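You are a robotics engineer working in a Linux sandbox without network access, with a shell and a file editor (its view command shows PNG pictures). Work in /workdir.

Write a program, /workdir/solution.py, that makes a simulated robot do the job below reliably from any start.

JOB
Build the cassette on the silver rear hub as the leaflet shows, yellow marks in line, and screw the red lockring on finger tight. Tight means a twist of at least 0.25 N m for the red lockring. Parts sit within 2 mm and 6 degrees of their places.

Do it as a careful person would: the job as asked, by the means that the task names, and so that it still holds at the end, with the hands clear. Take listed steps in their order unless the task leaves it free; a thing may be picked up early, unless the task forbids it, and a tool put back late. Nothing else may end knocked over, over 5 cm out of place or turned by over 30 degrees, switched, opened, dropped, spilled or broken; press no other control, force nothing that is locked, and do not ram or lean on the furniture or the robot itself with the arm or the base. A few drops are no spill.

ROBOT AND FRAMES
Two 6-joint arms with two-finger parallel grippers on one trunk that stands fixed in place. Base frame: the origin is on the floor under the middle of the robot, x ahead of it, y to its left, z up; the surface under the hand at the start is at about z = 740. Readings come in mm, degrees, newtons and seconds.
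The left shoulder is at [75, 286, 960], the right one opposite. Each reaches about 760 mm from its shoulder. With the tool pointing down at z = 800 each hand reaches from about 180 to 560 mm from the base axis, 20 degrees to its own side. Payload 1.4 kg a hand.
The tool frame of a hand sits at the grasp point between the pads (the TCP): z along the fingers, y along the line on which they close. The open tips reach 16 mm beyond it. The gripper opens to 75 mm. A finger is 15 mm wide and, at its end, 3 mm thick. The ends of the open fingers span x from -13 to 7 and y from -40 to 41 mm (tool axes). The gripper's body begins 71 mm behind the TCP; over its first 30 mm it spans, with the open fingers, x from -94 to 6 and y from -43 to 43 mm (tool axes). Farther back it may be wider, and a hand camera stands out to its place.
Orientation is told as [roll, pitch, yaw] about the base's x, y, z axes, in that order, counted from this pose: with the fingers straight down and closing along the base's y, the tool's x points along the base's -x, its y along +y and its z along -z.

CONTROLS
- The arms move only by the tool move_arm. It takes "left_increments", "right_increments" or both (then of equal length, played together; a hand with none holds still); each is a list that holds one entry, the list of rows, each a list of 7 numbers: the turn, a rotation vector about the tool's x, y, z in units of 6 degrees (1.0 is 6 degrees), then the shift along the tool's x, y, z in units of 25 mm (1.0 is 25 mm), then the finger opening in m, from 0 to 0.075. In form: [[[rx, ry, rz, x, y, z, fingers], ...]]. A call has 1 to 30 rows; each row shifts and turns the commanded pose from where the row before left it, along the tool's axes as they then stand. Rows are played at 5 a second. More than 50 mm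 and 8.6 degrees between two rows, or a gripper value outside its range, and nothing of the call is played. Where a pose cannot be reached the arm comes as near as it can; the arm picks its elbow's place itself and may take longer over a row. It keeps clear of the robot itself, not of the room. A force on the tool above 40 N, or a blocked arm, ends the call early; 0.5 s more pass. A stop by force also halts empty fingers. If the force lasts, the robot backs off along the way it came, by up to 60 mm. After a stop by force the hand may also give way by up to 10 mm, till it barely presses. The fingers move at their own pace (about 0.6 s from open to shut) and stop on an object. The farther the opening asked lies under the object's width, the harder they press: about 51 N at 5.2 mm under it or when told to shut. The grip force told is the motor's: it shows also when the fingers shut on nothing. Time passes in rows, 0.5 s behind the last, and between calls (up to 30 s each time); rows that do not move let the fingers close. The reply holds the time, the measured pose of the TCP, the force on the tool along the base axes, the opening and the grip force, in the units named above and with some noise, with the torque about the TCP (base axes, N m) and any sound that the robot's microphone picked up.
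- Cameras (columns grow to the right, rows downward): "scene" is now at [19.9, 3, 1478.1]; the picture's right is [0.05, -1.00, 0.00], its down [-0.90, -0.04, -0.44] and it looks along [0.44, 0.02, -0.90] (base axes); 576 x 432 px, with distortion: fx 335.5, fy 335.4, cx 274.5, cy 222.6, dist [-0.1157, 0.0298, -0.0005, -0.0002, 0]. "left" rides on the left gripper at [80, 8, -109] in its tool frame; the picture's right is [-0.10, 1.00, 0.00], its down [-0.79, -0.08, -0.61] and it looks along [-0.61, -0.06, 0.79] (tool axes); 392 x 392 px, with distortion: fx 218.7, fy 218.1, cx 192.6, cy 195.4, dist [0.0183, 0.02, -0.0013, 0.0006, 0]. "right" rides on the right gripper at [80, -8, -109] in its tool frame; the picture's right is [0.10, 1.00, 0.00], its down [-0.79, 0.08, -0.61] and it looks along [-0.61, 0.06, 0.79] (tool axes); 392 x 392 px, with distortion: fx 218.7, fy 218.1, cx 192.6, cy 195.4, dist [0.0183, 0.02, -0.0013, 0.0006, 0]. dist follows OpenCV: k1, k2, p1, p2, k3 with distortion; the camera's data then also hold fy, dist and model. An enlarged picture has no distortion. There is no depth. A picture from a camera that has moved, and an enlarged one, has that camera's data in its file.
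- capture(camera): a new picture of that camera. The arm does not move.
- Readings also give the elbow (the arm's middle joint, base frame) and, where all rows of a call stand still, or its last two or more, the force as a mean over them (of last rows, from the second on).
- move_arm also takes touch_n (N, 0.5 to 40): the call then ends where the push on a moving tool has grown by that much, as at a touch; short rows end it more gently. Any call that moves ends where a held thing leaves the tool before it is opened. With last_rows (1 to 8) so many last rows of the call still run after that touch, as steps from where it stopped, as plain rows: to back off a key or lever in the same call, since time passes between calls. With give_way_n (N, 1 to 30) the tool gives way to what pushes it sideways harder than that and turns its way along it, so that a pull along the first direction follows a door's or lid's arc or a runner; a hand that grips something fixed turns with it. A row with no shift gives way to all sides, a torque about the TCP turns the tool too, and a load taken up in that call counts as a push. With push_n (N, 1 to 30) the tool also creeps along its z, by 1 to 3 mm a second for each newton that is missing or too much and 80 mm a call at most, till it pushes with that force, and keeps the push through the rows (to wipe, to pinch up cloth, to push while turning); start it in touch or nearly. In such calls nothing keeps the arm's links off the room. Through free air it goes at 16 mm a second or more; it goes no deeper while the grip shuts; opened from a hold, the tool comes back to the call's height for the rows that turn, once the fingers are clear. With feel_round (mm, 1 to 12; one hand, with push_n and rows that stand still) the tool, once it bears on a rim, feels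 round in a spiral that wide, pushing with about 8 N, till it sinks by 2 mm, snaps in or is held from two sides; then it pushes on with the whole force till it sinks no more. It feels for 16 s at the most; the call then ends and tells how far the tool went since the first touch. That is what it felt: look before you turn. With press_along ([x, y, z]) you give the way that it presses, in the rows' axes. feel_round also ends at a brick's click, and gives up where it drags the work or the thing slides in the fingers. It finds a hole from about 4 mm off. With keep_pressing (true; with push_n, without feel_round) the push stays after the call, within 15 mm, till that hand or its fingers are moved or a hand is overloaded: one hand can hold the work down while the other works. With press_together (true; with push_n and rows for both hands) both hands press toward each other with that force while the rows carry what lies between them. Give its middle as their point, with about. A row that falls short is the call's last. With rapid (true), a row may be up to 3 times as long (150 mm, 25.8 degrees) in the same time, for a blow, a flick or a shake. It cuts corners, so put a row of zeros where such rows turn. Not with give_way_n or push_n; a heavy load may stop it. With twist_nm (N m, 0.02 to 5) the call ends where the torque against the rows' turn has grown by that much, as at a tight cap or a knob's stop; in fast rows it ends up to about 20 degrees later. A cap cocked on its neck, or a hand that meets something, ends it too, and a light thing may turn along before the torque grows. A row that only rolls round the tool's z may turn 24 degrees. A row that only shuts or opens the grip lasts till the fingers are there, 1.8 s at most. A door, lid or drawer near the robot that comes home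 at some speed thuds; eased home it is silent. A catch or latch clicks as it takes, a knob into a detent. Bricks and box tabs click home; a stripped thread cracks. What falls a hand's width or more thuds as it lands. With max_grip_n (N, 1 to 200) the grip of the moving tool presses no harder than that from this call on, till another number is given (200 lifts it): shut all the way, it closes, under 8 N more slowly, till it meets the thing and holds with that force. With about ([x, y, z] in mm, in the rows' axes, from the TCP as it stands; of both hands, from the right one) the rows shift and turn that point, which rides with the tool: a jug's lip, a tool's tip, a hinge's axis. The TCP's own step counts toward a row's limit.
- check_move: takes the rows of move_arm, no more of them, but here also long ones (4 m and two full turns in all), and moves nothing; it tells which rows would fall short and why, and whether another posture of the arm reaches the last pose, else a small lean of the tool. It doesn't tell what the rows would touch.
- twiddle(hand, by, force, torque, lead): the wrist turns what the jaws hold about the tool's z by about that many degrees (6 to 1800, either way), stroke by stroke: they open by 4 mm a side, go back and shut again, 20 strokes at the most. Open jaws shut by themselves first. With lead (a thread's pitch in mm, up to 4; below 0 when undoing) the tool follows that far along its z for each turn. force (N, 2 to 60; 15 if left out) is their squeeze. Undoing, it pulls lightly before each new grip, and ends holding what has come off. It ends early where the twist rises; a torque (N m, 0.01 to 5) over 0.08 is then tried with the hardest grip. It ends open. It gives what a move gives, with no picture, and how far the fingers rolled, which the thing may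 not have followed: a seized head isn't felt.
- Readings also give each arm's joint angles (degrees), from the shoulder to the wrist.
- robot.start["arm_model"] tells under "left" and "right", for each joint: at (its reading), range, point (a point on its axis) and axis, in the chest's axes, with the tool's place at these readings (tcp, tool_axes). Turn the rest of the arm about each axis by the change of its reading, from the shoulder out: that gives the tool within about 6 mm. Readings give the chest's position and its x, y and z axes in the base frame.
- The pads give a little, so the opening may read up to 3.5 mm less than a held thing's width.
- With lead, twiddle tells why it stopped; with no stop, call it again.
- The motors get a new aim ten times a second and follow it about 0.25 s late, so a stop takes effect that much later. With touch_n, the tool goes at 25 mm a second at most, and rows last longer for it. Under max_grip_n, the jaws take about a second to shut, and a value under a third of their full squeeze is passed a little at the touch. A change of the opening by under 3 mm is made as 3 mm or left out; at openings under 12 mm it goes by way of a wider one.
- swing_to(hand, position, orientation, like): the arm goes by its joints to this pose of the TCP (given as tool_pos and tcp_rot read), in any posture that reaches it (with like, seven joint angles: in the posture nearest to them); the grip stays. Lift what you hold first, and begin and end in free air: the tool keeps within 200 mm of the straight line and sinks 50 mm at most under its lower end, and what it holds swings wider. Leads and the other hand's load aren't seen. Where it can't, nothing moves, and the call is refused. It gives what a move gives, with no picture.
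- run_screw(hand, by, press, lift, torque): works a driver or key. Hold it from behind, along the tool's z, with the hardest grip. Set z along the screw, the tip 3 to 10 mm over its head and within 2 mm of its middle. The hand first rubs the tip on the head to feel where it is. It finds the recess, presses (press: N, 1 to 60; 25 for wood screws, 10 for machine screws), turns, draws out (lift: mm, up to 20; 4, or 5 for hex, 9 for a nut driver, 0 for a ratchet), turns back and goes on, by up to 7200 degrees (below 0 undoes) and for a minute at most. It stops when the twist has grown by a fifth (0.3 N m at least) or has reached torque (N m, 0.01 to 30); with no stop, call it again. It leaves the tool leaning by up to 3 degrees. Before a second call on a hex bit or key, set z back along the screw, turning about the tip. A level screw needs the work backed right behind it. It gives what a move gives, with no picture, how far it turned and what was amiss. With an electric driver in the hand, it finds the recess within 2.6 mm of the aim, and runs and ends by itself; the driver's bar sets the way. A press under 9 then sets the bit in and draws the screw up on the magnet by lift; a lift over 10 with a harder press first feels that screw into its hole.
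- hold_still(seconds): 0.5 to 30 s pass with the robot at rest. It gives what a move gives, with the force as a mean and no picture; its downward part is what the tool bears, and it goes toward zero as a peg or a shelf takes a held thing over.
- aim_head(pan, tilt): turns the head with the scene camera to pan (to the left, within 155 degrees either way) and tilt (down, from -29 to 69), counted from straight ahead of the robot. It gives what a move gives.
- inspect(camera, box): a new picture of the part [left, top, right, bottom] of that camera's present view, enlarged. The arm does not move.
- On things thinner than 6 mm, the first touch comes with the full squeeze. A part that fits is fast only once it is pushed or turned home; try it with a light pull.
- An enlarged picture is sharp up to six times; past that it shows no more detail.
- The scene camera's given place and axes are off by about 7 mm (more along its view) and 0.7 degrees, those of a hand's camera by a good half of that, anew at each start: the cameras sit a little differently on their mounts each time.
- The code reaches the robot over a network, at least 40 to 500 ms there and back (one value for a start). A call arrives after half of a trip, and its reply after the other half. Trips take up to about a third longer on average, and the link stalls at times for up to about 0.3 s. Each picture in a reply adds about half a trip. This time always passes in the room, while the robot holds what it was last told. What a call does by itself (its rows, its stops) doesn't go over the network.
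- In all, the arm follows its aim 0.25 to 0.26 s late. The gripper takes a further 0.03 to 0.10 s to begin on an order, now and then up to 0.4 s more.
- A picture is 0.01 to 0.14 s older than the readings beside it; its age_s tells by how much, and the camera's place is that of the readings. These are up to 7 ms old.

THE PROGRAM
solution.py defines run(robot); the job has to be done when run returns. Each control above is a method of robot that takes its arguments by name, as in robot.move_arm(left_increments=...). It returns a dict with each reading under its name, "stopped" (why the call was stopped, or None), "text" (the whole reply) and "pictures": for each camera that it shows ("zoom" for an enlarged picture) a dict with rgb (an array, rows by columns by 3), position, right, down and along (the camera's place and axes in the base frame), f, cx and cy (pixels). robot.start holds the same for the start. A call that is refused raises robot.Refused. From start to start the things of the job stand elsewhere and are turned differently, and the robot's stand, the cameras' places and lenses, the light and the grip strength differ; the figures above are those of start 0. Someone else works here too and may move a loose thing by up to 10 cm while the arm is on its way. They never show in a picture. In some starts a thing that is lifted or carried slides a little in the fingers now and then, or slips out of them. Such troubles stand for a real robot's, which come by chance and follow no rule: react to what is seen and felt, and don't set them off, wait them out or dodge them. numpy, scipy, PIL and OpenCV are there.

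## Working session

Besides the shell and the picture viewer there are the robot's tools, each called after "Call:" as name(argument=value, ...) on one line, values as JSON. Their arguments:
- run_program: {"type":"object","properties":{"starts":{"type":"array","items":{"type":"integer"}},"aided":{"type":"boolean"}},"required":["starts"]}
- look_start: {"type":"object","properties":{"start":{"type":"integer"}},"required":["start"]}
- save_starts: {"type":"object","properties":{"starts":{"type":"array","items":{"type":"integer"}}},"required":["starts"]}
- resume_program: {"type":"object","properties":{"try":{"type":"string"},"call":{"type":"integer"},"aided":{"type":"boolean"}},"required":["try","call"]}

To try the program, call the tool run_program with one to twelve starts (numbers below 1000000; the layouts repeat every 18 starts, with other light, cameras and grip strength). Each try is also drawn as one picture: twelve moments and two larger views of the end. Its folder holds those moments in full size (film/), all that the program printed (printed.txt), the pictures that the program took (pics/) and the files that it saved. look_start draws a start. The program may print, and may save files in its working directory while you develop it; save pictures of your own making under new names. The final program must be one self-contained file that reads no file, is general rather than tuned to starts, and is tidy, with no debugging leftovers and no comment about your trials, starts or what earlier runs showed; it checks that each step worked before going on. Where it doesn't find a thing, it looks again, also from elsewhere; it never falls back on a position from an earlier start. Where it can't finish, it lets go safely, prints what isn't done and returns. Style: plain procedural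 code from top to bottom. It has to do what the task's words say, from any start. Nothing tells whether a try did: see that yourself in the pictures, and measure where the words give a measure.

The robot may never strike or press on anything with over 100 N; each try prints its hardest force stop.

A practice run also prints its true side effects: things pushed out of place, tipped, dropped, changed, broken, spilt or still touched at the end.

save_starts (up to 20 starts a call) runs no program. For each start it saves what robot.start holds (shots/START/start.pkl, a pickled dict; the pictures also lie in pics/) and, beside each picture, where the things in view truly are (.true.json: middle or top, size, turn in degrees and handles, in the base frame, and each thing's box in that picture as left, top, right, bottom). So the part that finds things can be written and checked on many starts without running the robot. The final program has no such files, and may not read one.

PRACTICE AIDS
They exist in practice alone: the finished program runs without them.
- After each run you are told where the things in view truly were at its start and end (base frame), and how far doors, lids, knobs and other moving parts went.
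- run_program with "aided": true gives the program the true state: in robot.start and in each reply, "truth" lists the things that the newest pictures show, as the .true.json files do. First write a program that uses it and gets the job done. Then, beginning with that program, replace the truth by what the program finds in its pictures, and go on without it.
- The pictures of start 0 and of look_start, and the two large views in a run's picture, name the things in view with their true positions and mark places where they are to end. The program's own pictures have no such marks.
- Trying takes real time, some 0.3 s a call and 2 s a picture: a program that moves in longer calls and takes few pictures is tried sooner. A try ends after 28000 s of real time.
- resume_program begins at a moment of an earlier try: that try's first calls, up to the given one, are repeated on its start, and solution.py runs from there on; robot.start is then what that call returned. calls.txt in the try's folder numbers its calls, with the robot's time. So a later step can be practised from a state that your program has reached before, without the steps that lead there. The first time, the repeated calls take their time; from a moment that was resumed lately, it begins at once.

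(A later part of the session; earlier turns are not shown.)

```bash
cd /workdir && cat dev/src/60_travel* dev/src/70_grasps* dev/src/80_picking*
```

```text
# ---------------------------------------------------------------- ways through free air

SAFE_GAP = 18.0
LEAFLET_STEPS = ((105, 50), (135, 120), (170, 260))


def obstacles(bench, except_for=None):
    """Upright posts (x, y, top, radius) for the board, the parts and their pedestals, the hub and the leaflet."""
    posts = [(0, 0, bench.floor, 5000)] + list(bench.posts)
    posts += [(*part.pose[0][:2], part.pose[0][2] + 2, radius_of(part.kind)) for part in bench.parts
              if part is not except_for]
    if bench.hub is None:
        return np.array(posts + [(0, 0, TABLE_HEIGHT + 170, 5000)], float)
    x, y, top = bench.hub[0]
    posts += [(x, y, top + AXLE_HEIGHT, 18), (x, y, top - FREEHUB_LENGTH, 45), (x, y, bench.floor + 15, 85)]
    posts += [(x, y, top + level, radius_of(kind)) for kind, level in stack_levels(bench.stack)]
    posts += [(x + behind + 5000, y, bench.floor + height, 5000) for behind, height in LEAFLET_STEPS]
    return np.array(posts, float)


def balls_of(hand, joints):
    """Balls for the arm and for what it holds."""
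    balls = arm_balls(hand, joints, hand.opening)
    if hand.held is None:
        return balls
    place, axes = compose(pose_of(hand, joints), hand.held.grip)
    rim = np.vstack([polar(radius_of(hand.held.kind) * f, np.arange(0, 360, 30), -3) for f in (0.4, 0.7, 1.0)])
    return np.vstack([balls, np.column_stack([rim @ axes.T + place, np.full(len(rim), 4.0)])])


def straight_way(side, postures):
    """Postures that lead the tool in straight lines through these ones."""
    poses = [pose_at(side, joints) for joints in postures]
    between_them = [pose for a, b in zip(poses, poses[1:]) for pose in line(a, b, 20, 6)]
    return np.array(postures[:1] + [joints_for(side, pose) for pose in between_them])


def paced(side, postures):
    """One posture for each row along the way through these ones, eased at both ends."""
    fine = np.vstack([postures[0]] + [np.linspace(a, b, 2 + int(np.abs(b - a).max() / 10))[1:]
                                      for a, b in zip(postures, postures[1:])])
    places = np.array([pose_at(side, joints)[0] for joints in fine])
    steps = np.maximum(np.abs(np.diff(fine, axis=0)).max(1) / 5, np.linalg.norm(np.diff(places, axis=0), axis=1) / 25)
    length = np.r_[0, np.cumsum(steps)]
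    shares = np.linspace(0, 1, 3 + int(length[-1]))[1:]
    marks = length[-1] * (shares - 0.06 * np.sin(2 * np.pi * shares))
    return np.column_stack([np.interp(marks, length, angles) for angles in fine.T])


def ways_between(side, start, end):
    """Ways to go from one posture to another: the plain ones, shortest first, then more and more roundabout ones."""
    def raised(joints, lift):
        return joints_for(side, shifted(pose_at(side, joints), max(lift, 0) * UP))

    low, high = (pose_at(side, joints)[0][2] for joints in (start, end))
    stops = [[]] + [[raised((start + end) / 2, lift)] for lift in (40, 80, 130)]
    for height in TABLE_HEIGHT + np.array([130, 175, 220]):
        up, down = raised(start, height - low), raised(end, height - high)
        stops += [[up], [down], [up, down]]
    plain = [[start] + way + [end] for way in stops]
    yield from sorted([paced(side, straight_way(side, way)) for way in plain] + [paced(side, way) for way in plain], key=len)
    random = np.random.default_rng(0)
    for spread in np.linspace(15, 70, 10):
        ways = [[start, raised(start, random.uniform(0, 120)), (start + end) / 2 + random.uniform(-spread, spread, 6),
                 raised(end, random.uniform(0, 60)), end] for _ in range(30)]
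        yield from sorted((paced(side, way) for way in ways), key=len)


def free_way(bench, hand, start, end):
    """Postures, one for each row, that keep the arm clear of the things and of the other arm."""
    other = bench.hands[OTHER[hand.name]]
    posts, other_arm = obstacles(bench), balls_of(other, joints_for(other.side, other.read))

    def gap(joints):
        balls = balls_of(hand, joints)
        return min(gap_to_posts(balls, posts), gap_between(balls, other_arm) - 10)

    near_start, near_end = gap(start) - 3, gap(end) - 3
    least_room = min(2.0, room_of(start) - 0.5, room_of(end) - 0.5)
    for way in ways_between(hand.side, start, end):
        rows = np.arange(len(way))
        needed = np.minimum(SAFE_GAP, np.minimum(near_start + 1.5 * rows, near_end + 1.5 * rows[::-1]))
        if all(room_of(joints) > least_room and gap(joints) > least for joints, least in zip(way, needed)):
            return way
    raise Trouble(f"there is no free way for the {hand.name} arm")


def travel(bench, hand, pose, opening=None):
    """Take the hand to a true pose through free air."""
    hand.opening = hand.opening if opening is None else opening
    way = free_way(bench, hand, joints_for(hand.side, hand.aim), posture_for(hand, pose))
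    try:
        play(bench, hand, [pose_at(hand.side, joints) for joints in way], rest=1)
    finally:
        set_true_pose(hand, pose_of(hand, joints_for(hand.side, hand.read)))


def park(bench, hand):
    pose = np.array([270.0, 520.0 * hand.side, 990.0]), leaning(35 * hand.side, 10)
    if norm(true_pose(hand)[0] - pose[0]) > 40:
        travel(bench, hand, pose, hand.opening if hand.held else FULL_OPENING)
        settle(bench, hand, pose, trust=0.9)
# ---------------------------------------------------------------- choosing a grasp
# Parts that fit between the fingers are taken by the rim. The wider sprockets are pinched by
# their faces where they overhang the pedestal: the hand comes in pitched, to clear the board.

TIP_DEPTH = {"spacer": 2.5, "lockring": -1.2, 11: 2.5, 13: 3.0}
PINCH_OPENING = 22.0


def is_pinched(kind):
    return 2 * radius_of(kind) > FULL_OPENING


def rim_grasp(kind, azimuth, lean):
    """The tool's pose in the part's frame, with the fingertips at the rim's lower edge."""
    height = TIP_DEPTH.get(kind, 3.5) + rim_height_of(kind) / 2
    sin, cos = np.sin(np.radians(lean)), np.cos(np.radians(lean))
    inward = min(max(height, 3.0) / max(2 * sin * cos, 0.01), 5.5)
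    contact = np.array([7 - inward * cos, 0, 16 - height / cos + inward * sin])
    axes = leaning(azimuth, lean)
    return -rim_height_of(kind) / 2 * UP - axes @ contact, axes


def pinch_depth(kind):
    return min(18.0, radius_of(kind) - 26)


def pinch_grasp(kind, azimuth, roll, skew, pitch):
    """The tool's pose in the part's frame, pitched about the middle of the pinch."""
    axes = leaning(azimuth, 90 - pitch) @ about("z", roll)
    middle = polar(pinch_depth(kind) / 2 - radius_of(kind), azimuth + skew, -0.9)
    return middle - axes @ [0, 0, 16 - pinch_depth(kind) / 2], axes


def grasps_of(kind):
    """Ways to take and to hold the part: the tool's poses in its frame, how it is tipped on the hub
    to give the wrist room, and the way out in the hub's frame once it is let go."""
    if not is_pinched(kind):
        for azimuth, lean in product(range(0, 360, 10), range(0, 46, 5)):
            hold = rim_grasp(kind, azimuth, lean)
            yield SimpleNamespace(hold=hold, takes=[(hold, 0.3 * lean)], tip=np.eye(3), way_out=45 * UP)
        return
    for azimuth, roll, skew, tip in product(range(0, 360, 5), (90, -90), (0, -25, 25, -45, 45), (0, 2, 4)):
        takes = ((pinch_grasp(kind, azimuth, roll, skew, pitch), 0.4 * (pitch - 22) + 0.1 * abs(skew) + tip)
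                 for pitch in (22, 28, 34, 40))
        yield SimpleNamespace(hold=pinch_grasp(kind, azimuth, roll, skew, 0), takes=takes,
                              tip=turn(polar(tip, azimuth + 90)), way_out=polar(-34, azimuth + skew / 2))


def backward_of(pose):
    """The level direction in which a leaning or pitched hand draws back."""
    along = pose[1][:, 2] - (pose[1][:, 0] if abs(pose[1][2, 1]) < 0.3 else 0)
    return -unit(along * [1, 1, 0])


def ready_pose(kind, pose):
    """Where the hand waits to look at the part before it goes to the pose for taking it."""
    return shifted(pose, 22 * UP + 32 * backward_of(pose) if is_pinched(kind) else 35 * UP)


def release_height(bench, kind):
    """How low the part's underside is brought on the hub: the fingers have to stay clear of the stack."""
    if is_pinched(kind):
        return stack_top(bench.stack) + 7
    return stack_top(bench.stack) + (3.5 if kind == "spacer" else 1.0)


def postures_for(hand, poses):
    """The joint angles for all these poses and the least room that they leave, or None."""
    postures, least = [], np.inf
    for pose in poses:
        postures.append(posture_for(hand, pose))
        least = min(least, room_of(postures[-1]))
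        if least < 3:
            return None
    return postures, least


def share_in_sight(hand, kind, joints, place, eye):
    """How much of a part that is held at place is not hidden from the eye by the arm that holds it."""
    width = 2.0 if is_pinched(kind) else 2 * radius_of(kind)
    rim = place + polar(radius_of(kind) - 2, np.arange(0, 360, 20))
    by_arm = gap_to_sight(arm_balls(hand, joints, FULL_OPENING)[ARM], eye, place)
    return (1 - hidden_by_hand(pose_of(hand, joints), width, eye)(rim).mean()) * np.clip(0.5 + by_arm / 30, 0, 1)


def best_grasp(bench, hand, part):
    """This hand's grasp that leaves the most room at the part and at the hub, or None."""
    posts, eye = obstacles(bench, part), eye_of(bench, "scene")[0]
    opening = PINCH_OPENING if is_pinched(part.kind) else FULL_OPENING
    best = None
    for grasp in grasps_of(part.kind):
        at_hub = compose((bench.hub[0], bench.hub[1] @ grasp.tip), grasp.hold)
        lowest = shifted(at_hub, release_height(bench, part.kind) * UP)
        placing = postures_for(hand, [at_hub, shifted(at_hub, 35 * UP), lowest, shifted(lowest, bench.hub[1] @ grasp.way_out)])
        for take, cost in grasp.takes if placing else []:
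            at_part = compose(part.pose, take)
            taking = postures_for(hand, [at_part, ready_pose(part.kind, at_part), shifted(at_part, 60 * UP)])
            if not taking:
                continue
            postures = placing[0] + taking[0]
            gap = min(gap_to_posts(arm_balls(hand, joints, opening)[BODY], posts) for joints in postures[2:6])
            sight = share_in_sight(hand, part.kind, postures[0], bench.hub[0], eye)
            room = min(placing[1], taking[1])
            score = 6 * min(room, 16) ** 0.5 + 2 * min(gap, 6) + 10 * sight - cost
            if gap > 1 and (best is None or score > best.score):
                best = SimpleNamespace(hand=hand, take=take, hold=grasp.hold, tip=grasp.tip, way_out=grasp.way_out,
                                       postures=postures, score=score)
                best.info = np.array([room, gap, sight])  # note
    return best


def plan_grasp(bench, part):
    """A grasp for the hand on the part's side of the hub, or else for the other one."""
    for hand in sorted(bench.hands.values(), key=lambda hand: hand.side * (bench.hub[0][1] - part.pose[0][1])):
        grasp = best_grasp(bench, hand, part)
        if grasp:
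            return grasp
    raise Trouble(f"neither hand can bring the {name_of(part.kind)} to the hub")


def watch_poses(hand, target):
    """Poses from which the hand's camera sees the target from the side, clear of its own fingers."""
    for azimuth, elevation, distance, roll in product(range(50, 131, 20), (30, 42, 54), (230, 290, 360), range(0, 360, 30)):
        back = polar(np.cos(np.radians(elevation)), azimuth * hand.side, np.sin(np.radians(elevation)))
        right = unit(np.cross(UP, back))
        axes = np.column_stack([right, np.cross(-back, right), -back]) @ about("z", roll) @ about("x", -18)
        yield compose((target + distance * back, axes), inverse(hand.mount)), 0.12 * abs(azimuth - 85) + 0.03 * distance


def go_and_watch(bench, hand, postures):
    """Take this hand to where it sees the hub while the other one goes through these postures."""
    posts, eye, hub = obstacles(bench), eye_of(bench, "scene")[0], bench.hub[0]
    workers = [arm_balls(bench.hands[OTHER[hand.name]], joints, FULL_OPENING) for joints in postures]
    choices = []
    for pose, cost in watch_poses(hand, hub):
        joints = posture_for(hand, pose)
        room = room_of(joints)
        if room > 8:
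            balls = arm_balls(hand, joints, FULL_OPENING)
            gap = min(gap_to_posts(balls, posts), gap_between(balls, np.vstack(workers)) - 20)
            sight = min(gap_to_sight(workers[0][BODY], compose(pose, hand.mount)[0], hub),
                        gap_to_sight(balls, eye, hub) - 30)
            there = norm(difference(pose, true_pose(hand))) < 30
            score = 0.5 * min(room, 16) + 0.3 * min(gap, 50) + 0.4 * min(sight, 40) - cost + 3 * there
            if gap > 25:
                choices.append((score, pose, there))
    if not choices:
        raise Trouble(f"the {hand.name} hand finds no place to watch the hub from")
    _, pose, there = max(choices, key=lambda choice: choice[0])
    if not there:
        travel(bench, hand, pose, FULL_OPENING)
# ---------------------------------------------------------------- picking a part up


def sight_part(bench, hand, part, span):
    """Look at a lying part with the hand's camera and correct the hand's true pose by it."""
    view = look(bench, hand.name, part.pose[0], radius_of(part.kind) + span + 4)
    seen, share = fit_part([view], part.kind, part.pose, *leeway(span), any_turn=span > 10)
    note("sight", view, [(part_outline(part.kind), seen)], share, difference(seen, part.pose))
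    if share < SURE_SHARE:
        raise Trouble(f"the {name_of(part.kind)} is not where it was")
    take_bearings(hand, seen, part.pose)


def close_in(bench, hand, part, target, tolerance):
    """Settle at a pose beside the part, and correct it till the hand's camera agrees."""
    for _ in range(5):
        settle(bench, hand, target)
        sight_part(bench, hand, part, 4)
        note("close_in", difference(target, true_pose(hand)))
        if (np.abs(target[0] - true_pose(hand)[0]) < tolerance).all():
            return


def take_by_rim(bench, hand, part, target):
    snug = hand.opening - 2 * radius_of(part.kind) < 8
    beside = shifted(target, 18 * backward_of(target) * snug)
    close_in(bench, hand, part, shifted(beside, 12 * UP), 3.0)
    if snug:
        close_in(bench, hand, part, beside, 1.0)
    close_in(bench, hand, part, target, [1.5, 1.5, 0.6])
    grip = relative(true_pose(hand), part.pose)
    play(bench, hand, [], 0.0, rest=5, max_grip_n=200)
    return grip[0] * [1, 0, 1], grip[1]


def take_by_faces(bench, hand, part, target, hold):
    back = backward_of(target)
    close_in(bench, hand, part, shifted(target, (pinch_depth(part.kind) + 6) * back + 3 * UP), 2.0)
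    close_in(bench, hand, part, shifted(target, 1.0 * UP), 1.5)
    pitch = np.degrees(np.arcsin(-target[1][2, 2]))
    hinge, middle = part.pose[0] - 20 * back - 2 * UP, target[0] + target[1][:, 2] * (16 - pinch_depth(part.kind) / 2)
    shares = np.linspace(0, 1, 9)[1:]
    lifts = [turn(np.cross(back, UP) * pitch * share) @ (middle - hinge) + hinge - middle for share in shares]
    play(bench, hand, [reading_for(hand, shifted(target, lift + 2 * UP)) for lift in lifts], PINCH_OPENING - 12 * shares)
    play(bench, hand, [], 0.0, rest=4, max_grip_n=200)
    return inverse(hold)


def is_gripping(hand, kind):
    """Whether the shut fingers stand as far apart as this part holds them."""
    return 0.15 < hand.width < 3 if is_pinched(kind) else abs(hand.width + 2.3 - 2 * radius_of(kind)) < 3


def pick(bench, part, grasp):
    """Take the part off its pedestal and lift it."""
    hand, target = grasp.hand, compose(part.pose, grasp.take)
    opening = PINCH_OPENING if is_pinched(part.kind) else min(FULL_OPENING, 2 * radius_of(part.kind) + 16)
    travel(bench, hand, shifted(ready_pose(part.kind, target), 15 * UP), opening)
    sight_part(bench, hand, part, 22)
    settle(bench, hand, ready_pose(part.kind, target), trust=0.8)
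    sight_part(bench, hand, part, 6)
    if is_pinched(part.kind):
        grip = take_by_faces(bench, hand, part, target, grasp.hold)
    else:
        grip = take_by_rim(bench, hand, part, target)
    note("gripped", hand.width)
    if not is_gripping(hand, part.kind):
        play(bench, hand, [], opening, rest=3)
        glide(bench, hand, ready_pose(part.kind, target))
        raise Trouble(f"the fingers missed the {name_of(part.kind)}")
    hand.held = SimpleNamespace(kind=part.kind, grip=grip, home=part.pose, grasp=grasp)
    bench.parts = [other for other in bench.parts if other is not part]
    bench.posts.append((*part.pose[0][:2], bench.floor + 25, 21.5))
    play(bench, hand, [shifted(hand.aim, lift * UP) for lift in (3, 7, 12, 20, 30, 40)], rest=1)
    note("picked", hand.width, hand.force)
    if not is_gripping(hand, part.kind):
        raise Trouble(f"the {name_of(part.kind)} slipped out of the fingers")
```

```bash
cd /workdir && cat dev/src/85_placing* dev/src/88_lockring* dev/src/90_job*
```

```text
# ---------------------------------------------------------------- putting a part on the hub

HELD_SHARE = 0.35
STRADDLE = 39.0


def hub_middle(bench):
    return bench.hub[0] - 14 * UP


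def hub_radius(bench):
    return 62 if bench.stack else 45


def sight_hub(bench):
    """Fit the hub anew in the scene camera."""
    outline = hub_outline(bench.stack)
    view = look(bench, "scene", hub_middle(bench), hub_radius(bench))
    pose, share = locate([view], outline, bench.hub, [3, 3, 3, 0.3, 0.3, 3], 6)
    note("hub scene", view, [(outline, pose)], share, difference(pose, bench.hub))
    if share < SURE_SHARE:
        raise Trouble("the hub is not where it was")
    bench.hub = pose


def bearings_from_hub(bench, hand, span):
    """Look at the hub with the hand's camera and correct the hand's true pose by it. Gives the view."""
    outline = hub_outline(bench.stack)
    view = look(bench, hand.name, hub_middle(bench), hub_radius(bench) + span)
    if hand.held:
        by_hand = view["hidden"]
        by_part = hidden_by_part(hand.held.kind, compose(true_pose(hand), hand.held.grip), view["pose"][0])
        view["hidden"] = lambda points: by_hand(points) | by_part(points)
    seen, share = locate([view], outline, bench.hub, *leeway(span), spin=min(span / 4, 5))
    note("hub hand", view, [(outline, seen)], share, difference(seen, bench.hub))
    if share < SURE_SHARE:
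        raise Trouble(f"the {hand.name} hand's camera can't make out the hub")
    take_bearings(hand, seen, bench.hub)
    eye = eye_of(bench, hand.name)
    return {**view, "pose": eye, "hidden": hidden_by_hands(bench, eye[0])}


def sight_held(bench, hand, span):
    """Find the held part near the hub, and so its place in the hand."""
    kind = hand.held.kind
    views = [] if is_pinched(kind) else [bearings_from_hub(bench, hand, span)]
    guess = compose(true_pose(hand), hand.held.grip)
    views += [look(bench, camera, guess[0], radius_of(kind) + span + 8) for camera in ("scene", OTHER[hand.name])]
    seen, share = fit_part(views, kind, guess, *leeway(span), any_turn=span > 10)
    note("held", views, [(part_outline(kind), seen)], share, difference(seen, guess))
    if share < HELD_SHARE or not is_gripping(hand, kind):
        raise Trouble(f"the {name_of(kind)} can't be made out in the hand")
    hand.held.grip = relative(true_pose(hand), seen)
    note("on hub", *held_on_hub(bench, hand))


def over_hub(bench, hand, height, yaw=0.0):
    """The tool's pose that holds the part in line with the hub, its underside this high over the freehub."""
    part = (height + height_of(hand.held.kind)) * UP, hand.held.grasp.tip @ about("z", yaw)
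    return compose(compose(bench.hub, part), inverse(hand.held.grip))


def held_on_hub(bench, hand):
    """Where the held part's underside is in the hub's frame, and how far it is turned out of line."""
    place, axes = relative(bench.hub, compose(true_pose(hand), hand.held.grip))
    return place - height_of(hand.held.kind) * axes[:, 2], turn_vector(hand.held.grasp.tip.T @ axes)


def line_up(bench, hand):
    """Bring the held part in line with the hub, just over the freehub."""
    for _ in range(6):
        settle(bench, hand, over_hub(bench, hand, 3))
        sight_held(bench, hand, 3)
        place, rotation = held_on_hub(bench, hand)
        if norm(place[:2]) < 0.9 and norm(rotation[:2]) < 1.5 and (abs(rotation[2]) < 0.7 or hand.held.kind not in SPROCKETS):
            return


def lower(bench, hand, start, end, step=0.6, circling=0.0, twisting=0.0):
    """Lower the held part with a tremble, circling and twisting that much. Gives the height it has got to."""
    heights = np.linspace(start, end, max(int(abs(start - end) / step), 18 if circling else 6))
    rows = np.arange(len(heights))
    poses = [shifted(over_hub(bench, hand, height, twisting * np.sin(0.7 * row)), polar(circling * row / rows[-1], 47 * row))
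             for row, height in zip(rows, heights)]
    aims = trembling(hand, [reading_for(hand, pose) for pose in poses], 1.4)
    last = [reading_for(hand, over_hub(bench, hand, end))] * 4
    play(bench, hand, aims + trembling(hand, last, np.array([1.2, 1.0, 0.8, 0]) * (-1) ** len(aims)))
    note("lower", end, *held_on_hub(bench, hand), hand.force)
    return held_on_hub(bench, hand)[0][2]


def slide_on(bench, hand):
    """Work the held part onto the splines and down to where it can be let go. Tells whether it went on."""
    goal = release_height(bench, hand.held.kind)
    height = lower(bench, hand, 3, -8)
    for circling, twisting in ((1.5, 1.5), (3.0, 3.0)):
        if height > max(goal, -3.5):
            height = lower(bench, hand, -8, -8, circling=circling, twisting=twisting)
    if goal < -6 and height < -3.5:
        lower(bench, hand, -8, goal - 0.5, 1.2)
    sight_held(bench, hand, 3)
    place, _ = held_on_hub(bench, hand)
    return place[2] < -1.9 and norm(place[:2]) < 1.6


def let_go(bench, hand, way_out):
    """Open the fingers and draw them away from the part. Under a pinched one they have only the room that the stack leaves."""
    kind, hand.held = hand.held.kind, None
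    opening = min(FULL_OPENING, 2 * radius_of(kind) + 12)
    play(bench, hand, [], (8.0 if bench.stack else PINCH_OPENING) if is_pinched(kind) else opening, rest=3)
    aims = [shifted(hand.aim, share * way_out) for share in np.linspace(0.15, 1, 10) ** 1.5]
    play(bench, hand, trembling(hand, aims, np.linspace(1.3, 0, 10)), rest=1)


def sight_on_hub(bench, kind, cameras):
    """Find a part that has been let go on the freehub. Gives its pose, and whether it lies flat on the stack."""
    level = stack_top(bench.stack) + height_of(kind)
    views = [look(bench, camera, bench.hub[0] + (level + 3) * UP, radius_of(kind) + 16) for camera in cameras]
    fits = []
    for rise in np.arange(0, 3 - level, 3.0).tolist() or [0]:
        outline = on_hub_outline(kind, level + rise)
        for tip in [np.zeros(3), *polar(9, np.arange(0, 360, 45))]:
            guess = compose(bench.hub, ((level + rise) * UP, turn(tip)))
            fits.append(refine(views, outline, guess, [1, 1, 4, 4, 4, 3]))
        if max(share for _, share in fits) > 0.7:
            break
    seen, share = max(fits, key=lambda fit: fit[1])
    place, axes = relative(bench.hub, seen)
    note("seated", views, [(outline, seen)], share, place - level * UP, turn_vector(axes))
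    if share < HELD_SHARE:
        raise Trouble(f"the {name_of(kind)} can't be made out on the hub")
    return seen, abs(place[2] - level) < 1.3 and tilt_of(axes) < 3


def press_flat(bench, hand, part):
    """Press a part that has stuck on the splines down onto the stack, with a fingertip on each side of the freehub."""
    def straddling(axes, height):
        return bench.hub[0] + height * UP - axes @ [7, 0, 16], axes

    posts, choices = obstacles(bench), []
    high, seat = relative(bench.hub, part.pose)[0][2] + 4, stack_top(bench.stack) + height_of(part.kind)
    for azimuth, lean in product(range(0, 360, 10), range(5, 46, 5)):
        axes = leaning(azimuth, lean)
        found = postures_for(hand, [straddling(axes, height) for height in (seat, seat - 20, 30)])
        if found and gap_to_posts(arm_balls(hand, found[0][0], STRADDLE)[BODY], posts) > 8:
            choices.append((100 * abs(axes[:, 1] @ part.pose[1][:, 2]) + 0.5 * min(found[1], 12) - 0.1 * lean, axes, found[0]))
    if not choices:
        raise Trouble(f"the {hand.name} hand can't press the {name_of(part.kind)} down")
    _, axes, postures = max(choices, key=lambda choice: choice[0])
    go_and_watch(bench, bench.hands[OTHER[hand.name]], postures)
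    travel(bench, hand, straddling(axes, 30), STRADDLE)
    sight_part(bench, hand, part, 12)
    close_in(bench, hand, part, straddling(axes, max(high + 6, 4)), 1.5)
    heights = np.r_[np.arange(max(high + 6, 4), seat - 20, -2.0), np.full(6, seat - 20)]
    play(bench, hand, trembling(hand, [reading_for(hand, straddling(axes, height)) for height in heights], 1.2))
    glide(bench, hand, straddling(axes, 30))


def see_seated(bench, hand, kind):
    """See that the part lies flat on the stack, and press it down where it doesn't."""
    watcher = bench.hands[OTHER[hand.name]]
    for presses_left in (3, 2, 1, 0):
        pose, seated = sight_on_hub(bench, kind, ("scene", watcher.name))
        if seated:
            return
        if presses_left:
            press_flat(bench, hand, SimpleNamespace(kind=kind, pose=pose))
    raise Trouble(f"the {name_of(kind)} doesn't lie flat on the stack")


def carry_to_hub(bench, hand):
    travel(bench, hand, over_hub(bench, hand, 36))
    sight_held(bench, hand, 20)
    settle(bench, hand, over_hub(bench, hand, 19), trust=0.8)
    sight_held(bench, hand, 4)


def put_on_splines(bench, hand):
    """Slide the held sprocket or spacer onto the freehub, let it go, and see that it is seated."""
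    kind = hand.held.kind
    for _ in range(3):
        line_up(bench, hand)
        if slide_on(bench, hand):
            let_go(bench, hand, bench.hub[1] @ hand.held.grasp.way_out)
            return see_seated(bench, hand, kind)
    raise Trouble(f"the {name_of(kind)} doesn't go onto the splines")
# ---------------------------------------------------------------- screwing the lockring on
# The arms can't stand upright over the hub, so a leaning hand turns the ring in strokes round the hub's axis.

THREAD_PITCH = 1.0
TIGHTENING_TWIST = 0.6
STROKE_STEP = 5
STROKE_OPENING = 58.0


def seated_ring_top(bench):
    return stack_top(LEAFLET_ORDER[:-1]) + rim_height_of("lockring")


def start_thread(bench, hand):
    """Set the held lockring on the freehub and turn it in under a light push, as far as the arm allows."""
    line_up(bench, hand)
    lower(bench, hand, 3, -3)
    aims = []
    for angle in range(4, 61, 4):
        pose = over_hub(bench, hand, -3, -angle)
        if room_of(posture_for(hand, pose)) < 5:
            break
        aims.append(reading_for(hand, pose))
    play(bench, hand, aims, rest=1, twist_nm=TIGHTENING_TWIST)
    sight_held(bench, hand, 3)
    place, rotation = held_on_hub(bench, hand)
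    if norm(place[:2]) > 1.6 or place[2] > 4 or norm(rotation[:2]) > 4:
        raise Trouble("the lockring doesn't sit on its thread")
    let_go(bench, hand, 45 * UP)


def ring_grasp(bench, top, azimuth, lean):
    return compose((bench.hub[0] + top * bench.hub[1][:, 2], np.eye(3)), rim_grasp("lockring", azimuth, lean))


def plan_strokes(bench):
    """The hand, its lean and its azimuths, clockwise, for a long stroke that has room."""
    posts, plans = obstacles(bench), []
    for hand, lean in product(bench.hands.values(), range(10, 46, 5)):
        azimuths, rooms = list(range(180, -180, -STROKE_STEP)), []
        for azimuth in azimuths:
            joints = posture_for(hand, ring_grasp(bench, seated_ring_top(bench) + 5, azimuth, lean))
            free = gap_to_posts(arm_balls(hand, joints, STROKE_OPENING)[BODY], posts) > 15
            rooms.append(room_of(joints) * free)
        for first, count in product(range(len(azimuths) - 26), range(6, 27)):
            if min(rooms[first:first + count]) > 5:
                score = count + 0.5 * min(rooms[first], 16) - 0.15 * lean
                plans.append((score, hand, lean, azimuths[first:first + count]))
    if not plans:
        raise Trouble("neither hand has room to turn the lockring")
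    return max(plans, key=lambda plan: plan[0])[1:]


def sight_ring(bench, hand, top, span):
    """Correct the hand's true pose by the cassette, and give the height of the lockring's top over the freehub."""
    view = bearings_from_hub(bench, hand, span)
    guess = compose(bench.hub, (top * UP, np.eye(3)))
    seen, share = fit_part([view], "lockring", guess, [0.5, 0.5, 3, 0.5, 0.5, 0.5], 3)
    note("ring", view, [(part_outline("lockring"), seen)], share, relative(bench.hub, seen)[0])
    if share < SURE_SHARE:
        raise Trouble("the lockring can't be made out on the hub")
    return relative(bench.hub, seen)[0][2]


def stroke(bench, hand, top, lean, azimuths):
    """Take hold of the ring, turn it, and swing back. Gives how far it turned, and whether the twist stopped it."""
    spare = np.clip(top - seated_ring_top(bench), 0, 3) / 2
    start = ring_grasp(bench, top - spare, azimuths[0], lean)
    for _ in range(8):
        settle(bench, hand, start)
        if (np.abs(true_pose(hand)[0] - start[0]) < [2.5, 2.5, 0.9 + spare]).all():
            break
    play(bench, hand, [], 0.0, rest=3, max_grip_n=200)
    reached, resisted = 0, False
    note("ring grip", hand.width, true_pose(hand)[0] - start[0])
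    correction = joints_for(hand.side, reading_for(hand, start)) - posture_for(hand, start)

    def aim_at(azimuth, rise):
        return pose_at(hand.side, posture_for(hand, ring_grasp(bench, top - spare + rise, azimuth, lean)) + correction)

    if is_gripping(hand, "lockring"):
        sinking = [aim_at(azimuth, THREAD_PITCH * (azimuth - azimuths[0]) / 360 - 0.5) for azimuth in azimuths[1:]]
        resisted = play(bench, hand, sinking, twist_nm=TIGHTENING_TWIST) and is_gripping(hand, "lockring")
        reached = int(np.argmin([norm(turn_vector(aim_at(a, 0)[1].T @ hand.read[1])) for a in azimuths]))
        note("stroke", reached * STROKE_STEP, resisted, hand.width, hand.force, hand.torque * 100)
    play(bench, hand, [hand.aim] * 3 + [aim_at(azimuth, 4) for azimuth in azimuths[reached::-1]], STROKE_OPENING)
    return reached * STROKE_STEP, resisted


def screw_down(bench):
    """Turn the lockring till it is down on the cassette and two strokes running have met the tightening twist."""
    hand, lean, azimuths = plan_strokes(bench)
    note("strokes", hand.name, lean, azimuths[0], azimuths[-1])
    top = stack_top(LEAFLET_ORDER) + 1
    park(bench, bench.hands[OTHER[hand.name]])
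    travel(bench, hand, ring_grasp(bench, top + 30, azimuths[0], lean), STROKE_OPENING)
    top = sight_ring(bench, hand, top, 15)
    glide(bench, hand, ring_grasp(bench, top + 8, azimuths[0], lean))
    top = lowest = sight_ring(bench, hand, top, 4)
    idle = stops = 0
    while idle < 10:
        turned_by, resisted = stroke(bench, hand, top, lean, azimuths)
        top = sight_ring(bench, hand, top, 4)
        stops = stops + 1 if resisted and top < seated_ring_top(bench) + 1.2 else 0
        if stops >= 2 and turned_by < 30:
            glide(bench, hand, shifted(true_pose(hand), 40 * UP))
            return
        idle, lowest = (0, top) if top < lowest - 0.6 else (idle + 1, lowest)
    raise Trouble("the lockring doesn't draw down tight")
# ---------------------------------------------------------------- the job

HEAD_POSES = ((0, 62), (-14, 56), (14, 56))
TRIES = 5


def holding_hand(bench):
    return next((hand for hand in bench.hands.values() if hand.held), None)


def stand_back(bench):
    """Take both hands, with what they still hold, out of the scene camera's way."""
    for hand in sorted(bench.hands.values(), key=lambda hand: norm(hand.read[0] - (bench.hub or hand.read)[0])):
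        if hand.held and not is_gripping(hand, hand.held.kind):
            hand.held = None
        if hand.held and norm(held_on_hub(bench, hand)[0][:2]) < 30:
            glide(bench, hand, over_hub(bench, hand, 35))
        park(bench, hand)


def survey(bench):
    """Find the hub and the parts that aren't on it or in a hand, turning the head if any is missing."""
    kinds = LEAFLET_ORDER[len(bench.stack) + bool(holding_hand(bench)):]
    for pan, tilt in HEAD_POSES:
        aim_head(bench, pan, tilt)
        parts, plan = find_parts(bench, kinds)
        hub = find_hub(bench, plan)
        if hub and len(parts) == len(kinds):
            break
    if not hub:
        raise Trouble("the hub can't be found")
    levels = [part.pose[0][2] for part in parts if part.kind in SPROCKETS]
    if bench.hub is None and levels:
        bench.floor = np.median(levels) - 22
    bench.hub, bench.parts = hub, parts
    for part in parts:
        if part.kind not in SPROCKETS:
            part.pose = part.pose[0], about("z", heading(hub[1]))
    note("survey", len(parts), hub[0], heading(hub[1]), bench.floor)


def watch_hub(bench, hand, postures):
    go_and_watch(bench, hand, postures)
    sight_hub(bench)
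    bearings_from_hub(bench, hand, 20 if hand.sightings else 50)
    bearings_from_hub(bench, hand, 4)


def put_on(bench, kind):
    """Fetch a part of this kind, unless a hand holds it already, and put it on the hub."""
    hand = holding_hand(bench)
    if hand:
        watch_hub(bench, bench.hands[OTHER[hand.name]], hand.held.grasp.postures[:4])
    else:
        parts = [part for part in bench.parts if part.kind == kind]
        if not parts:
            raise Trouble(f"the {name_of(kind)} can't be found")
        part = min(parts, key=lambda part: norm(part.pose[0] - bench.hub[0]))
        grasp = plan_grasp(bench, part)
        hand = grasp.hand
        note("PART", kind, hand.name, grasp.info, tilt_of(grasp.tip))
        watch_hub(bench, bench.hands[OTHER[hand.name]], grasp.postures)
        pick(bench, part, grasp)
    carry_to_hub(bench, hand)
    if kind == "lockring":
        start_thread(bench, hand)
    else:
        put_on_splines(bench, hand)
    bench.stack.append(kind)


def work_through(bench):
    """Do the leaflet's steps in their order. After any trouble stand back, look again and go on from there."""
    failures = 0
    while True:
        checkpoint(bench, f"{len(bench.stack)}_{failures}")  # note
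        try:
            if failures or bench.hub is None:
                stand_back(bench)
                survey(bench)
            for hand in bench.hands.values():
                if not hand.sightings:
                    other = bench.hands[OTHER[hand.name]]
                    watch_hub(bench, hand, [joints_for(other.side, other.read)])
            if len(bench.stack) == len(LEAFLET_ORDER):
                return screw_down(bench)
            put_on(bench, LEAFLET_ORDER[len(bench.stack)])
            failures = 0
        except Trouble as trouble:
            failures += 1
            note("TROUBLE", trouble)
            truth(bench, "")  # note
            if failures == TRIES:
                raise
            print(f"Looking again, because {trouble}.")


def run(robot):
    bench = new_bench(robot)
    try:
        stand_back(bench)
        for hand in bench.hands.values():
            calibrate_camera(bench, hand)
        work_through(bench)
        print("The cassette is built and the lockring is tight.")
    except Trouble as trouble:
        print(f"Not finished: {trouble}.")
    stand_back(bench)
```

```bash
cd /workdir && cat dev/harness.py dev/full.py dev/res.py dev/mk.sh dev/log.sh dev/show.py dev/ed.py dev/dv.py
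```

```text
import pickle,time,base64,zlib,os
np.set_printoptions(precision=1,suppress=True,linewidth=200)
DEV=SimpleNamespace(n=0,calls=0,clock=0,save=True,log=open('log.txt','w'))
def fmt(v):
    return f'{v:.2f}' if isinstance(v,(float,np.floating)) else str(v)
def note(tag,*a):
    if a and isinstance(a[0],(dict,list)):
        views,items=a[:2]; a=a[2:]; name=tag
        for view in views if isinstance(views,list) else [views]:
            DEV.n+=1; tag=f'{name} #{DEV.n}'
            os.makedirs('fit',exist_ok=True)
            im=((view['image']/255.)**.7*255).astype(np.uint8); im=cv2.resize(im,None,fx=1.5,fy=1.5,interpolation=cv2.INTER_CUBIC)
            for outline,pose in items:
                P,u,n,w=projected_edges(view,outline,pose)
                if len(P):
                    o,s=nearest_edges(view,u,n,1.5)
                    for p,b,c in zip(u,o,s): cv2.circle(im,tuple(int(round((v+.5)*12-4)) for v in p),7,(0,255,0) if abs(b)<.8 and c>.3 else (255,0,0),-1,cv2.LINE_AA,3)
            cv2.putText(im,tag,(5,18),0,.6,(255,255,0),2); cv2.imwrite(f'fit_{DEV.n:03d}.jpg',im[...,::-1])
            pickle.dump(({k:v for k,v in view.items() if k not in('image','edge maps','hidden')},view['image'].astype(np.uint8),[p for _,p in items]),open(f'fit_{DEV.n:03d}.pkl','wb'))
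    print(f'[{DEV.calls} {DEV.clock:.0f}s]',tag,*map(fmt,a),file=DEV.log,flush=True)
class Counting:
    def __init__(s,r): s.r=r; s.start=r.start; s.Refused=r.Refused
    def __getattr__(s,k):
        def f(**kw):
            r=getattr(s.r,k)(**kw); DEV.calls+=1; DEV.clock=r.get('clock',DEV.clock); DEV.last=r
            if r.get('stopped'): note('STOPPED',r['stopped'])
            return r
        return f
def checkpoint(bench,name,**extra):
    robot,bench.robot=bench.robot,None; L=bench.lenses
    bench.lenses={k:{**v,'image':np.zeros(v['image'].shape,np.uint8)} for k,v in L.items()}
    open(f'cp_{name}.txt','w').write(base64.b64encode(zlib.compress(pickle.dumps((bench,extra,DEV.calls)))).decode())
    bench.robot,bench.lenses=robot,L; note('CHECKPOINT',name,DEV.calls)
def restore(robot):
    bench,extra,DEV.calls=pickle.loads(zlib.decompress(base64.b64decode(STATE))); bench.robot=Counting(robot)
    bench.stack=[k[0] if isinstance(k,tuple) else k for k in bench.stack]
    return bench,SimpleNamespace(**extra)
def snap(bench,cam,centre,radius,tag='snap'):
    note(tag,look(bench,cam,centre,radius),[])
_stp=learn_true_pose
def learn_true_pose(hand,pose):
    _stp(hand,pose)
    with open('pairs.txt','a') as f: print(hand.side,int(hand.held is not None),DEV.calls,*np.r_[hand.read[0],turn_vector(hand.read[1]),pose[0],turn_vector(pose[1])].round(3),file=f)
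def truth(bench,*names):
    r=bench.robot.capture(camera='scene')
    for t in r.get('truth',[]):
        if any(n in str(t.get('name',t)) for n in names): note('TRUTH',str({k:v for k,v in t.items() if k not in('box','size','handles')}))
TRIES=2
def run(robot):
    bench,x=restore(robot)
    try: work_through(bench); print('done')
    except Trouble as t: print('Not finished',t)
    stand_back(bench)
#!/bin/bash
# mk.sh experiment.py [checkpoint file]
cd /workdir; for f in dev/src/*.py; do cat $f; echo; echo; done > solution.py; cat dev/harness.py dev/steps.py $1 >> solution.py
if [ -n "$2" ]; then echo "STATE='$(cat $2)'" >> solution.py; fi; python3 -m py_compile solution.py
#!/bin/bash
# log.sh run [pattern to drop]
R=$(ls -d /workdir/runs/$1* | head -1); cat $R/log.txt | grep -Ev "${2:-zzzz}" | sed 's/  */ /g;s/\[ /[/g;s/ \]/]/g'; tail -2 $R/printed.txt
import sys,glob,cv2,numpy as np
sys.path.insert(0,'/workdir/dev')
from plot import grid
# show.py run cols n|run:n ...
def rd(R): return sorted(glob.glob(f'/workdir/runs/{R}*'))[0]
cols=int(sys.argv[2]); ims=[]
for n in sys.argv[3:]:
    R,n=n.split(':') if ':' in n else (sys.argv[1],n)
    im=cv2.imread(f'{rd(R)}/fit_{int(n):03d}.jpg')[...,::-1].copy()
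    if im.shape[1]>700: lab=im[:24,:250].copy(); im=im[32:620,138:726].copy(); im[:24,:250]=lab
    s=min(500,1500//cols); ims.append(cv2.resize(im,(s,s),interpolation=cv2.INTER_AREA))
grid(ims,cols)
def sub(p,a,b):
    p='/workdir/dev/'+p; s=open(p).read(); assert s.count(a)==1,(p,s.count(a),a); open(p,'w').write(s.replace(a,b))
def redef(p,name,new):
    import re
    p='/workdir/dev/'+p; s=open(p).read()
    m=re.search(r'^def '+name+r'\(.*?(?=^\S|\Z)',s.replace('\ndef '+name+'(','\ndef '+name+'('),re.S|re.M) if 0 else None
    i=s.index('def '+name+'(') if s.startswith('def '+name+'(') else s.index('\ndef '+name+'(')+1
    m=re.compile(r'\n(?=[^\s])').search(s,i); j=m.start()+1 if m else len(s)
    tail='\n\n\n' if m else '\n'
    open(p,'w').write(s[:i]+(new.strip('\n')+tail if new.strip() else '')+s[j:])
import sys,glob,json,pickle,time
sys.path.insert(0,'/workdir/dev')
for f in sorted(glob.glob('/workdir/dev/src/*.py')): exec(compile(open(f).read(),f,'exec'))
from plot import panel,grid
from PIL import Image
np.set_printoptions(precision=2,suppress=True,linewidth=180)
def loadpic(f):
    p=json.load(open(f.replace('.png','.json')))
    p={k:(np.array(v) if isinstance(v,list) else v) for k,v in p.items()}
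    p['rgb']=np.array(Image.open(f).convert('RGB')); return p
def loadview(f):
    p=loadpic(f); return make_view(p,camera_pose(p))
def overlay(view,items,sc=1.5,gam=.7,rad=6):
    im=cv2.resize(((view['image']/255.)**gam*255).astype(np.uint8),None,fx=sc,fy=sc,interpolation=cv2.INTER_CUBIC)
    for outline,pose in items:
        P,u,n,w=projected_edges(view,outline,pose)
        if not len(P): continue
        o,s=nearest_edges(view,u,n,1.5)
        for a,b,c in zip(u,o,s):
            cv2.circle(im,tuple(int(round((v+.5)*sc*8-4)) for v in a),rad,(0,255,0) if abs(b)<.8 and c>.3 else (255,0,0),-1,cv2.LINE_AA,3)
    return im
def fit_shape(views,poses,make,th,free,slack,reaches=(3,2,1.5,1.5)):
    """alternate: linearised joint fit of shape and poses"""
    th=dict(th); poses=list(poses)
    for reach in reaches:
        rows=[];nv=len(views);nf=len(free)
        for j,(v,p) in enumerate(zip(views,poses)):
            eye=(v['pose'][0]-p[0])@p[1]; E=make(th)(eye)
            X=E[:,:3]@p[1].T+p[0]; u=project(v,X); t=project(v,X+.01*E[:,3:6]@p[1].T)-u; n=unit(t[:,::-1]*[1,-1]+1e-12)
            ok=in_picture(v,u,3)&(E[:,6]>0)
            o,s=nearest_edges(v,u,n,reach)
            pull=np.column_stack([((project(v,X+d)-u)*n).sum(1)*100 for d in np.eye(3)*.01])
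            J=np.zeros((len(X),nf+6*nv)); J[:,nf+6*j:nf+6*j+6]=np.c_[pull,np.radians(np.cross(X-p[0],pull))]
            for k,key in enumerate(free):
                t2=dict(th);t2[key]+=1e-6; E2=make(t2)(eye)
                J[:,k]=(((E2[:,:3]-E[:,:3])@p[1].T)*pull).sum(1)*1e6
            rows.append(np.c_[J,o,s*E[:,6]][ok])
        A=np.vstack(rows);J,o,w=A[:,:-2],A[:,-2],A[:,-1];x=np.zeros(J.shape[1])
        K=np.diag(np.r_[np.ones(nf)*.3,np.tile(1/np.array(slack,float)**2,nv)])
        for sp in np.geomspace(reach,.4,8):
            W=J.T*(w/(1+((o-J@x)/sp)**2)**1.5); x=np.linalg.solve(W@J+K,W@o)
        for k,key in enumerate(free): th[key]=float(th[key]+x[k])
        poses=[(p[0]+x[nf+6*j:][:3],turn(x[nf+6*j+3:][:3])@p[1]) for j,p in enumerate(poses)]
    print({k:round(v,2) for k,v in th.items()},'share',round(float((w*(abs(o-J@x)<.8)).sum()/w.sum()),2))
    return th,poses
def loadfit(run,n):
    R=sorted(glob.glob(f'/workdir/runs/{run}*'))[0]
    v,im,poses=pickle.load(open(f'{R}/fit_{n:03d}.pkl','rb')); v['image']=im.astype(np.float32); v['hidden']=None; return v,poses[0] if poses else None
def loadcp(run,name):
    import zlib,base64
    R=sorted(glob.glob(f'/workdir/runs/{run}*'))[0]
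    return pickle.loads(zlib.decompress(base64.b64decode(open(f'{R}/cp_{name}.txt').read())))[0]
def note(*a): pass
```

Call:
run_program(starts=[13,6,12,0])

```text
start 13: the program ran to its end; ended at 353 s after 256 calls; force stops 0; side effects: none; picture: runs/027_start13/film.png
truly, at the start (base frame, mm): twenty-eight-tooth sprocket middle [450.0, 420.0, 770.0], turned -78.0 degrees; black spacer ring middle [275.0, -30.0, 772.0], turned -90.0 degrees; twenty-four-tooth sprocket middle [455.0, 265.0, 770.0], turned -105.0 degrees; black spacer ring middle [275.0, -105.0, 772.0], turned -90.0 degrees; twenty-one-tooth sprocket middle [290.0, 430.0, 770.0], turned -70.0 degrees; black spacer ring middle [275.0, -180.0, 772.0], turned -90.0 degrees; nineteen-tooth sprocket middle [305.0, 305.0, 770.0], turned -98.0 degrees; black spacer ring middle [360.0, -30.0, 772.0], turned -90.0 degrees; seventeen-tooth sprocket middle [465.0, -45.0, 770.0], turned -76.0 degrees; black spacer ring middle [360.0, -105.0, 772.0], turned -90.0 degrees; fifteen-tooth sprocket middle [290.0, 195.0, 770.0], turned -108.0 degrees; black spacer ring middle [360.0, -180.0, 772.0], turned -90.0 degrees; thirteen-tooth sprocket middle [470.0, -240.0, 770.0], turned -81.0 degrees; eleven-tooth sprocket middle [470.0, -148.0, 771.0], turned -102.0 degrees; red lockring middle [325.0, -255.0, 766.0], turned -90.0 degrees; silver rear hub middle [435.0, 95.0, 819.0], turned -90.0 degrees
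truly, at the end (base frame, mm): twenty-eight-tooth sprocket middle [435.0, 95.0, 848.0], turned -90.0 degrees; black spacer ring middle [275.0, -30.0, 772.0], turned -90.0 degrees; twenty-four-tooth sprocket middle [435.0, 95.0, 853.0], turned -90.0 degrees; black spacer ring middle [275.0, -105.0, 772.0], turned -90.0 degrees; twenty-one-tooth sprocket middle [290.0, 430.0, 770.0], turned -70.0 degrees; black spacer ring middle [275.0, -180.0, 772.0], turned -90.0 degrees; nineteen-tooth sprocket middle [305.0, 305.0, 770.0], turned -98.0 degrees; black spacer ring middle [435.0, 95.0, 850.0], turned -92.0 degrees; seventeen-tooth sprocket middle [465.0, -45.0, 770.0], turned -76.0 degrees; black spacer ring middle [360.0, -105.0, 772.0], turned -90.0 degrees; fifteen-tooth sprocket middle [290.0, 195.0, 770.0], turned -108.0 degrees; black spacer ring middle [360.0, -180.0, 772.0], turned -90.0 degrees; thirteen-tooth sprocket middle [470.0, -240.0, 770.0], turned -81.0 degrees; eleven-tooth sprocket middle [470.0, -148.0, 771.0], turned -102.0 degrees; red lockring middle [325.0, -255.0, 766.0], turned -90.0 degrees
Looking again, because the fingers missed the spacer.
Not finished: the fingers missed the spacer.

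start 6: the program ran to its end; ended at 1941 s after 869 calls; force stops 0; side effects: none; picture: runs/027_start6/film.png
truly, at the start (base frame, mm): twenty-eight-tooth sprocket middle [550.0, 270.0, 770.0], turned -78.0 degrees; black spacer ring middle [375.0, -180.0, 772.0], turned -90.0 degrees; twenty-four-tooth sprocket middle [555.0, 115.0, 770.0], turned -105.0 degrees; black spacer ring middle [375.0, -255.0, 772.0], turned -90.0 degrees; twenty-one-tooth sprocket middle [390.0, 280.0, 770.0], turned -70.0 degrees; black spacer ring middle [375.0, -330.0, 772.0], turned -90.0 degrees; nineteen-tooth sprocket middle [405.0, 155.0, 770.0], turned -98.0 degrees; black spacer ring middle [460.0, -180.0, 772.0], turned -90.0 degrees; seventeen-tooth sprocket middle [565.0, -195.0, 770.0], turned -76.0 degrees; black spacer ring middle [460.0, -255.0, 772.0], turned -90.0 degrees; fifteen-tooth sprocket middle [390.0, 45.0, 770.0], turned -108.0 degrees; black spacer ring middle [460.0, -330.0, 772.0], turned -90.0 degrees; thirteen-tooth sprocket middle [570.0, -390.0, 770.0], turned -81.0 degrees; eleven-tooth sprocket middle [570.0, -298.0, 771.0], turned -102.0 degrees; red lockring middle [425.0, -405.0, 766.0], turned -90.0 degrees
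truly, at the end (base frame, mm): twenty-eight-tooth sprocket middle [536.0, -54.0, 848.0], turned -90.0 degrees; twenty-four-tooth sprocket middle [536.0, -54.0, 853.0], turned -91.0 degrees; twenty-one-tooth sprocket middle [536.0, -55.0, 857.0], turned -91.0 degrees; black spacer ring middle [536.0, -55.0, 874.0], turned -92.0 degrees; nineteen-tooth sprocket middle [536.0, -55.0, 862.0], turned -91.0 degrees; seventeen-tooth sprocket middle [536.0, -55.0, 867.0], turned -91.0 degrees; fifteen-tooth sprocket middle [536.0, -55.0, 871.0], turned -91.0 degrees; thirteen-tooth sprocket middle [536.0, -55.0, 876.0], turned -91.0 degrees; eleven-tooth sprocket middle [536.0, -55.0, 879.0], turned -91.0 degrees; red lockring middle [536.0, -55.0, 881.0], turned -147.0 degrees
Looking again, because the 13-tooth sprocket doesn't go onto the splines.
The cassette is built and the lockring is tight.

start 12: the program ran to its end; ended at 1527 s after 818 calls; force stops 0; side effects: none; picture: runs/027_start12/film.png
truly, at the start (base frame, mm): twenty-eight-tooth sprocket middle [500.0, 220.0, 770.0], turned -78.0 degrees; black spacer ring middle [325.0, -230.0, 772.0], turned -90.0 degrees; twenty-four-tooth sprocket middle [505.0, 65.0, 770.0], turned -105.0 degrees; black spacer ring middle [325.0, -305.0, 772.0], turned -90.0 degrees; twenty-one-tooth sprocket middle [340.0, 230.0, 770.0], turned -70.0 degrees; black spacer ring middle [325.0, -380.0, 772.0], turned -90.0 degrees; nineteen-tooth sprocket middle [355.0, 105.0, 770.0], turned -98.0 degrees; black spacer ring middle [410.0, -230.0, 772.0], turned -90.0 degrees; seventeen-tooth sprocket middle [515.0, -245.0, 770.0], turned -76.0 degrees; black spacer ring middle [410.0, -305.0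, 772.0], turned -90.0 degrees; fifteen-tooth sprocket middle [340.0, -5.0, 770.0], turned -108.0 degrees; black spacer ring middle [410.0, -380.0, 772.0], turned -90.0 degrees; thirteen-tooth sprocket middle [520.0, -440.0, 770.0], turned -81.0 degrees; eleven-tooth sprocket middle [520.0, -348.0, 771.0], turned -102.0 degrees; red lockring middle [375.0, -455.0, 766.0], turned -90.0 degrees; cassette job board middle [425.0, -105.0, 756.0], turned -90.0 degrees
truly, at the end (base frame, mm): twenty-eight-tooth sprocket middle [485.0, -104.0, 848.0], turned -90.0 degrees; black spacer ring middle [485.0, -104.0, 855.0], turned -92.0 degrees; twenty-four-tooth sprocket middle [484.0, -104.0, 853.0], turned -91.0 degrees; twenty-one-tooth sprocket middle [485.0, -104.0, 857.0], turned -91.0 degrees; nineteen-tooth sprocket middle [485.0, -104.0, 862.0], turned -91.0 degrees; black spacer ring middle [485.0, -104.0, 850.0], turned -91.0 degrees; seventeen-tooth sprocket middle [485.0, -104.0, 867.0], turned -91.0 degrees; black spacer ring middle [485.0, -104.0, 860.0], turned -92.0 degrees; fifteen-tooth sprocket middle [485.0, -104.0, 871.0], turned -91.0 degrees; thirteen-tooth sprocket middle [485.0, -104.0, 876.0], turned -91.0 degrees; eleven-tooth sprocket middle [484.0, -104.0, 879.0], turned -91.0 degrees; red lockring middle [485.0, -104.0, 881.0], turned -155.0 degrees
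The cassette is built and the lockring is tight.

start 0: the program ran to its end; ended at 460 s after 304 calls; force stops 0; side effects: cog is still touched; picture: runs/027_start0/film.png
truly, at the start (base frame, mm): twenty-eight-tooth sprocket middle [450.0, 320.0, 770.0], turned -78.0 degrees; black spacer ring middle [275.0, -130.0, 772.0], turned -90.0 degrees; twenty-four-tooth sprocket middle [455.0, 165.0, 770.0], turned -105.0 degrees; black spacer ring middle [275.0, -205.0, 772.0], turned -90.0 degrees; twenty-one-tooth sprocket middle [290.0, 330.0, 770.0], turned -70.0 degrees; black spacer ring middle [275.0, -280.0, 772.0], turned -90.0 degrees; nineteen-tooth sprocket middle [305.0, 205.0, 770.0], turned -98.0 degrees; black spacer ring middle [360.0, -130.0, 772.0], turned -90.0 degrees; seventeen-tooth sprocket middle [465.0, -145.0, 770.0], turned -76.0 degrees; black spacer ring middle [360.0, -205.0, 772.0], turned -90.0 degrees; fifteen-tooth sprocket middle [290.0, 95.0, 770.0], turned -108.0 degrees; black spacer ring middle [360.0, -280.0, 772.0], turned -90.0 degrees; thirteen-tooth sprocket middle [470.0, -340.0, 770.0], turned -81.0 degrees; eleven-tooth sprocket middle [470.0, -248.0, 771.0], turned -102.0 degrees; red lockring middle [325.0, -355.0, 766.0], turned -90.0 degrees; cassette job board middle [375.0, -5.0, 756.0], turned -90.0 degrees
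truly, at the end (base frame, mm): twenty-eight-tooth sprocket middle [435.0, -5.0, 848.0], turned -90.0 degrees; black spacer ring middle [275.0, -130.0, 772.0], turned -90.0 degrees; twenty-four-tooth sprocket middle [257.0, 522.0, 938.0], turned 37.0 degrees; black spacer ring middle [275.0, -205.0, 772.0], turned -90.0 degrees; twenty-one-tooth sprocket middle [290.0, 330.0, 770.0], turned -70.0 degrees; black spacer ring middle [275.0, -280.0, 772.0], turned -90.0 degrees; nineteen-tooth sprocket middle [305.0, 205.0, 770.0], turned -98.0 degrees; black spacer ring middle [435.0, -5.0, 850.0], turned -90.0 degrees; seventeen-tooth sprocket middle [465.0, -145.0, 770.0], turned -76.0 degrees; black spacer ring middle [360.0, -205.0, 772.0], turned -90.0 degrees; fifteen-tooth sprocket middle [290.0, 95.0, 770.0], turned -108.0 degrees; black spacer ring middle [360.0, -280.0, 772.0], turned -90.0 degrees; thirteen-tooth sprocket middle [470.0, -340.0, 770.0], turned -81.0 degrees; eleven-tooth sprocket middle [470.0, -248.0, 771.0], turned -102.0 degrees; red lockring middle [325.0, -355.0, 766.0], turned -90.0 degrees
Looking again, because the 24-tooth sprocket doesn't go onto the splines.
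Not finished: the 24-tooth sprocket doesn't go onto the splines.
```

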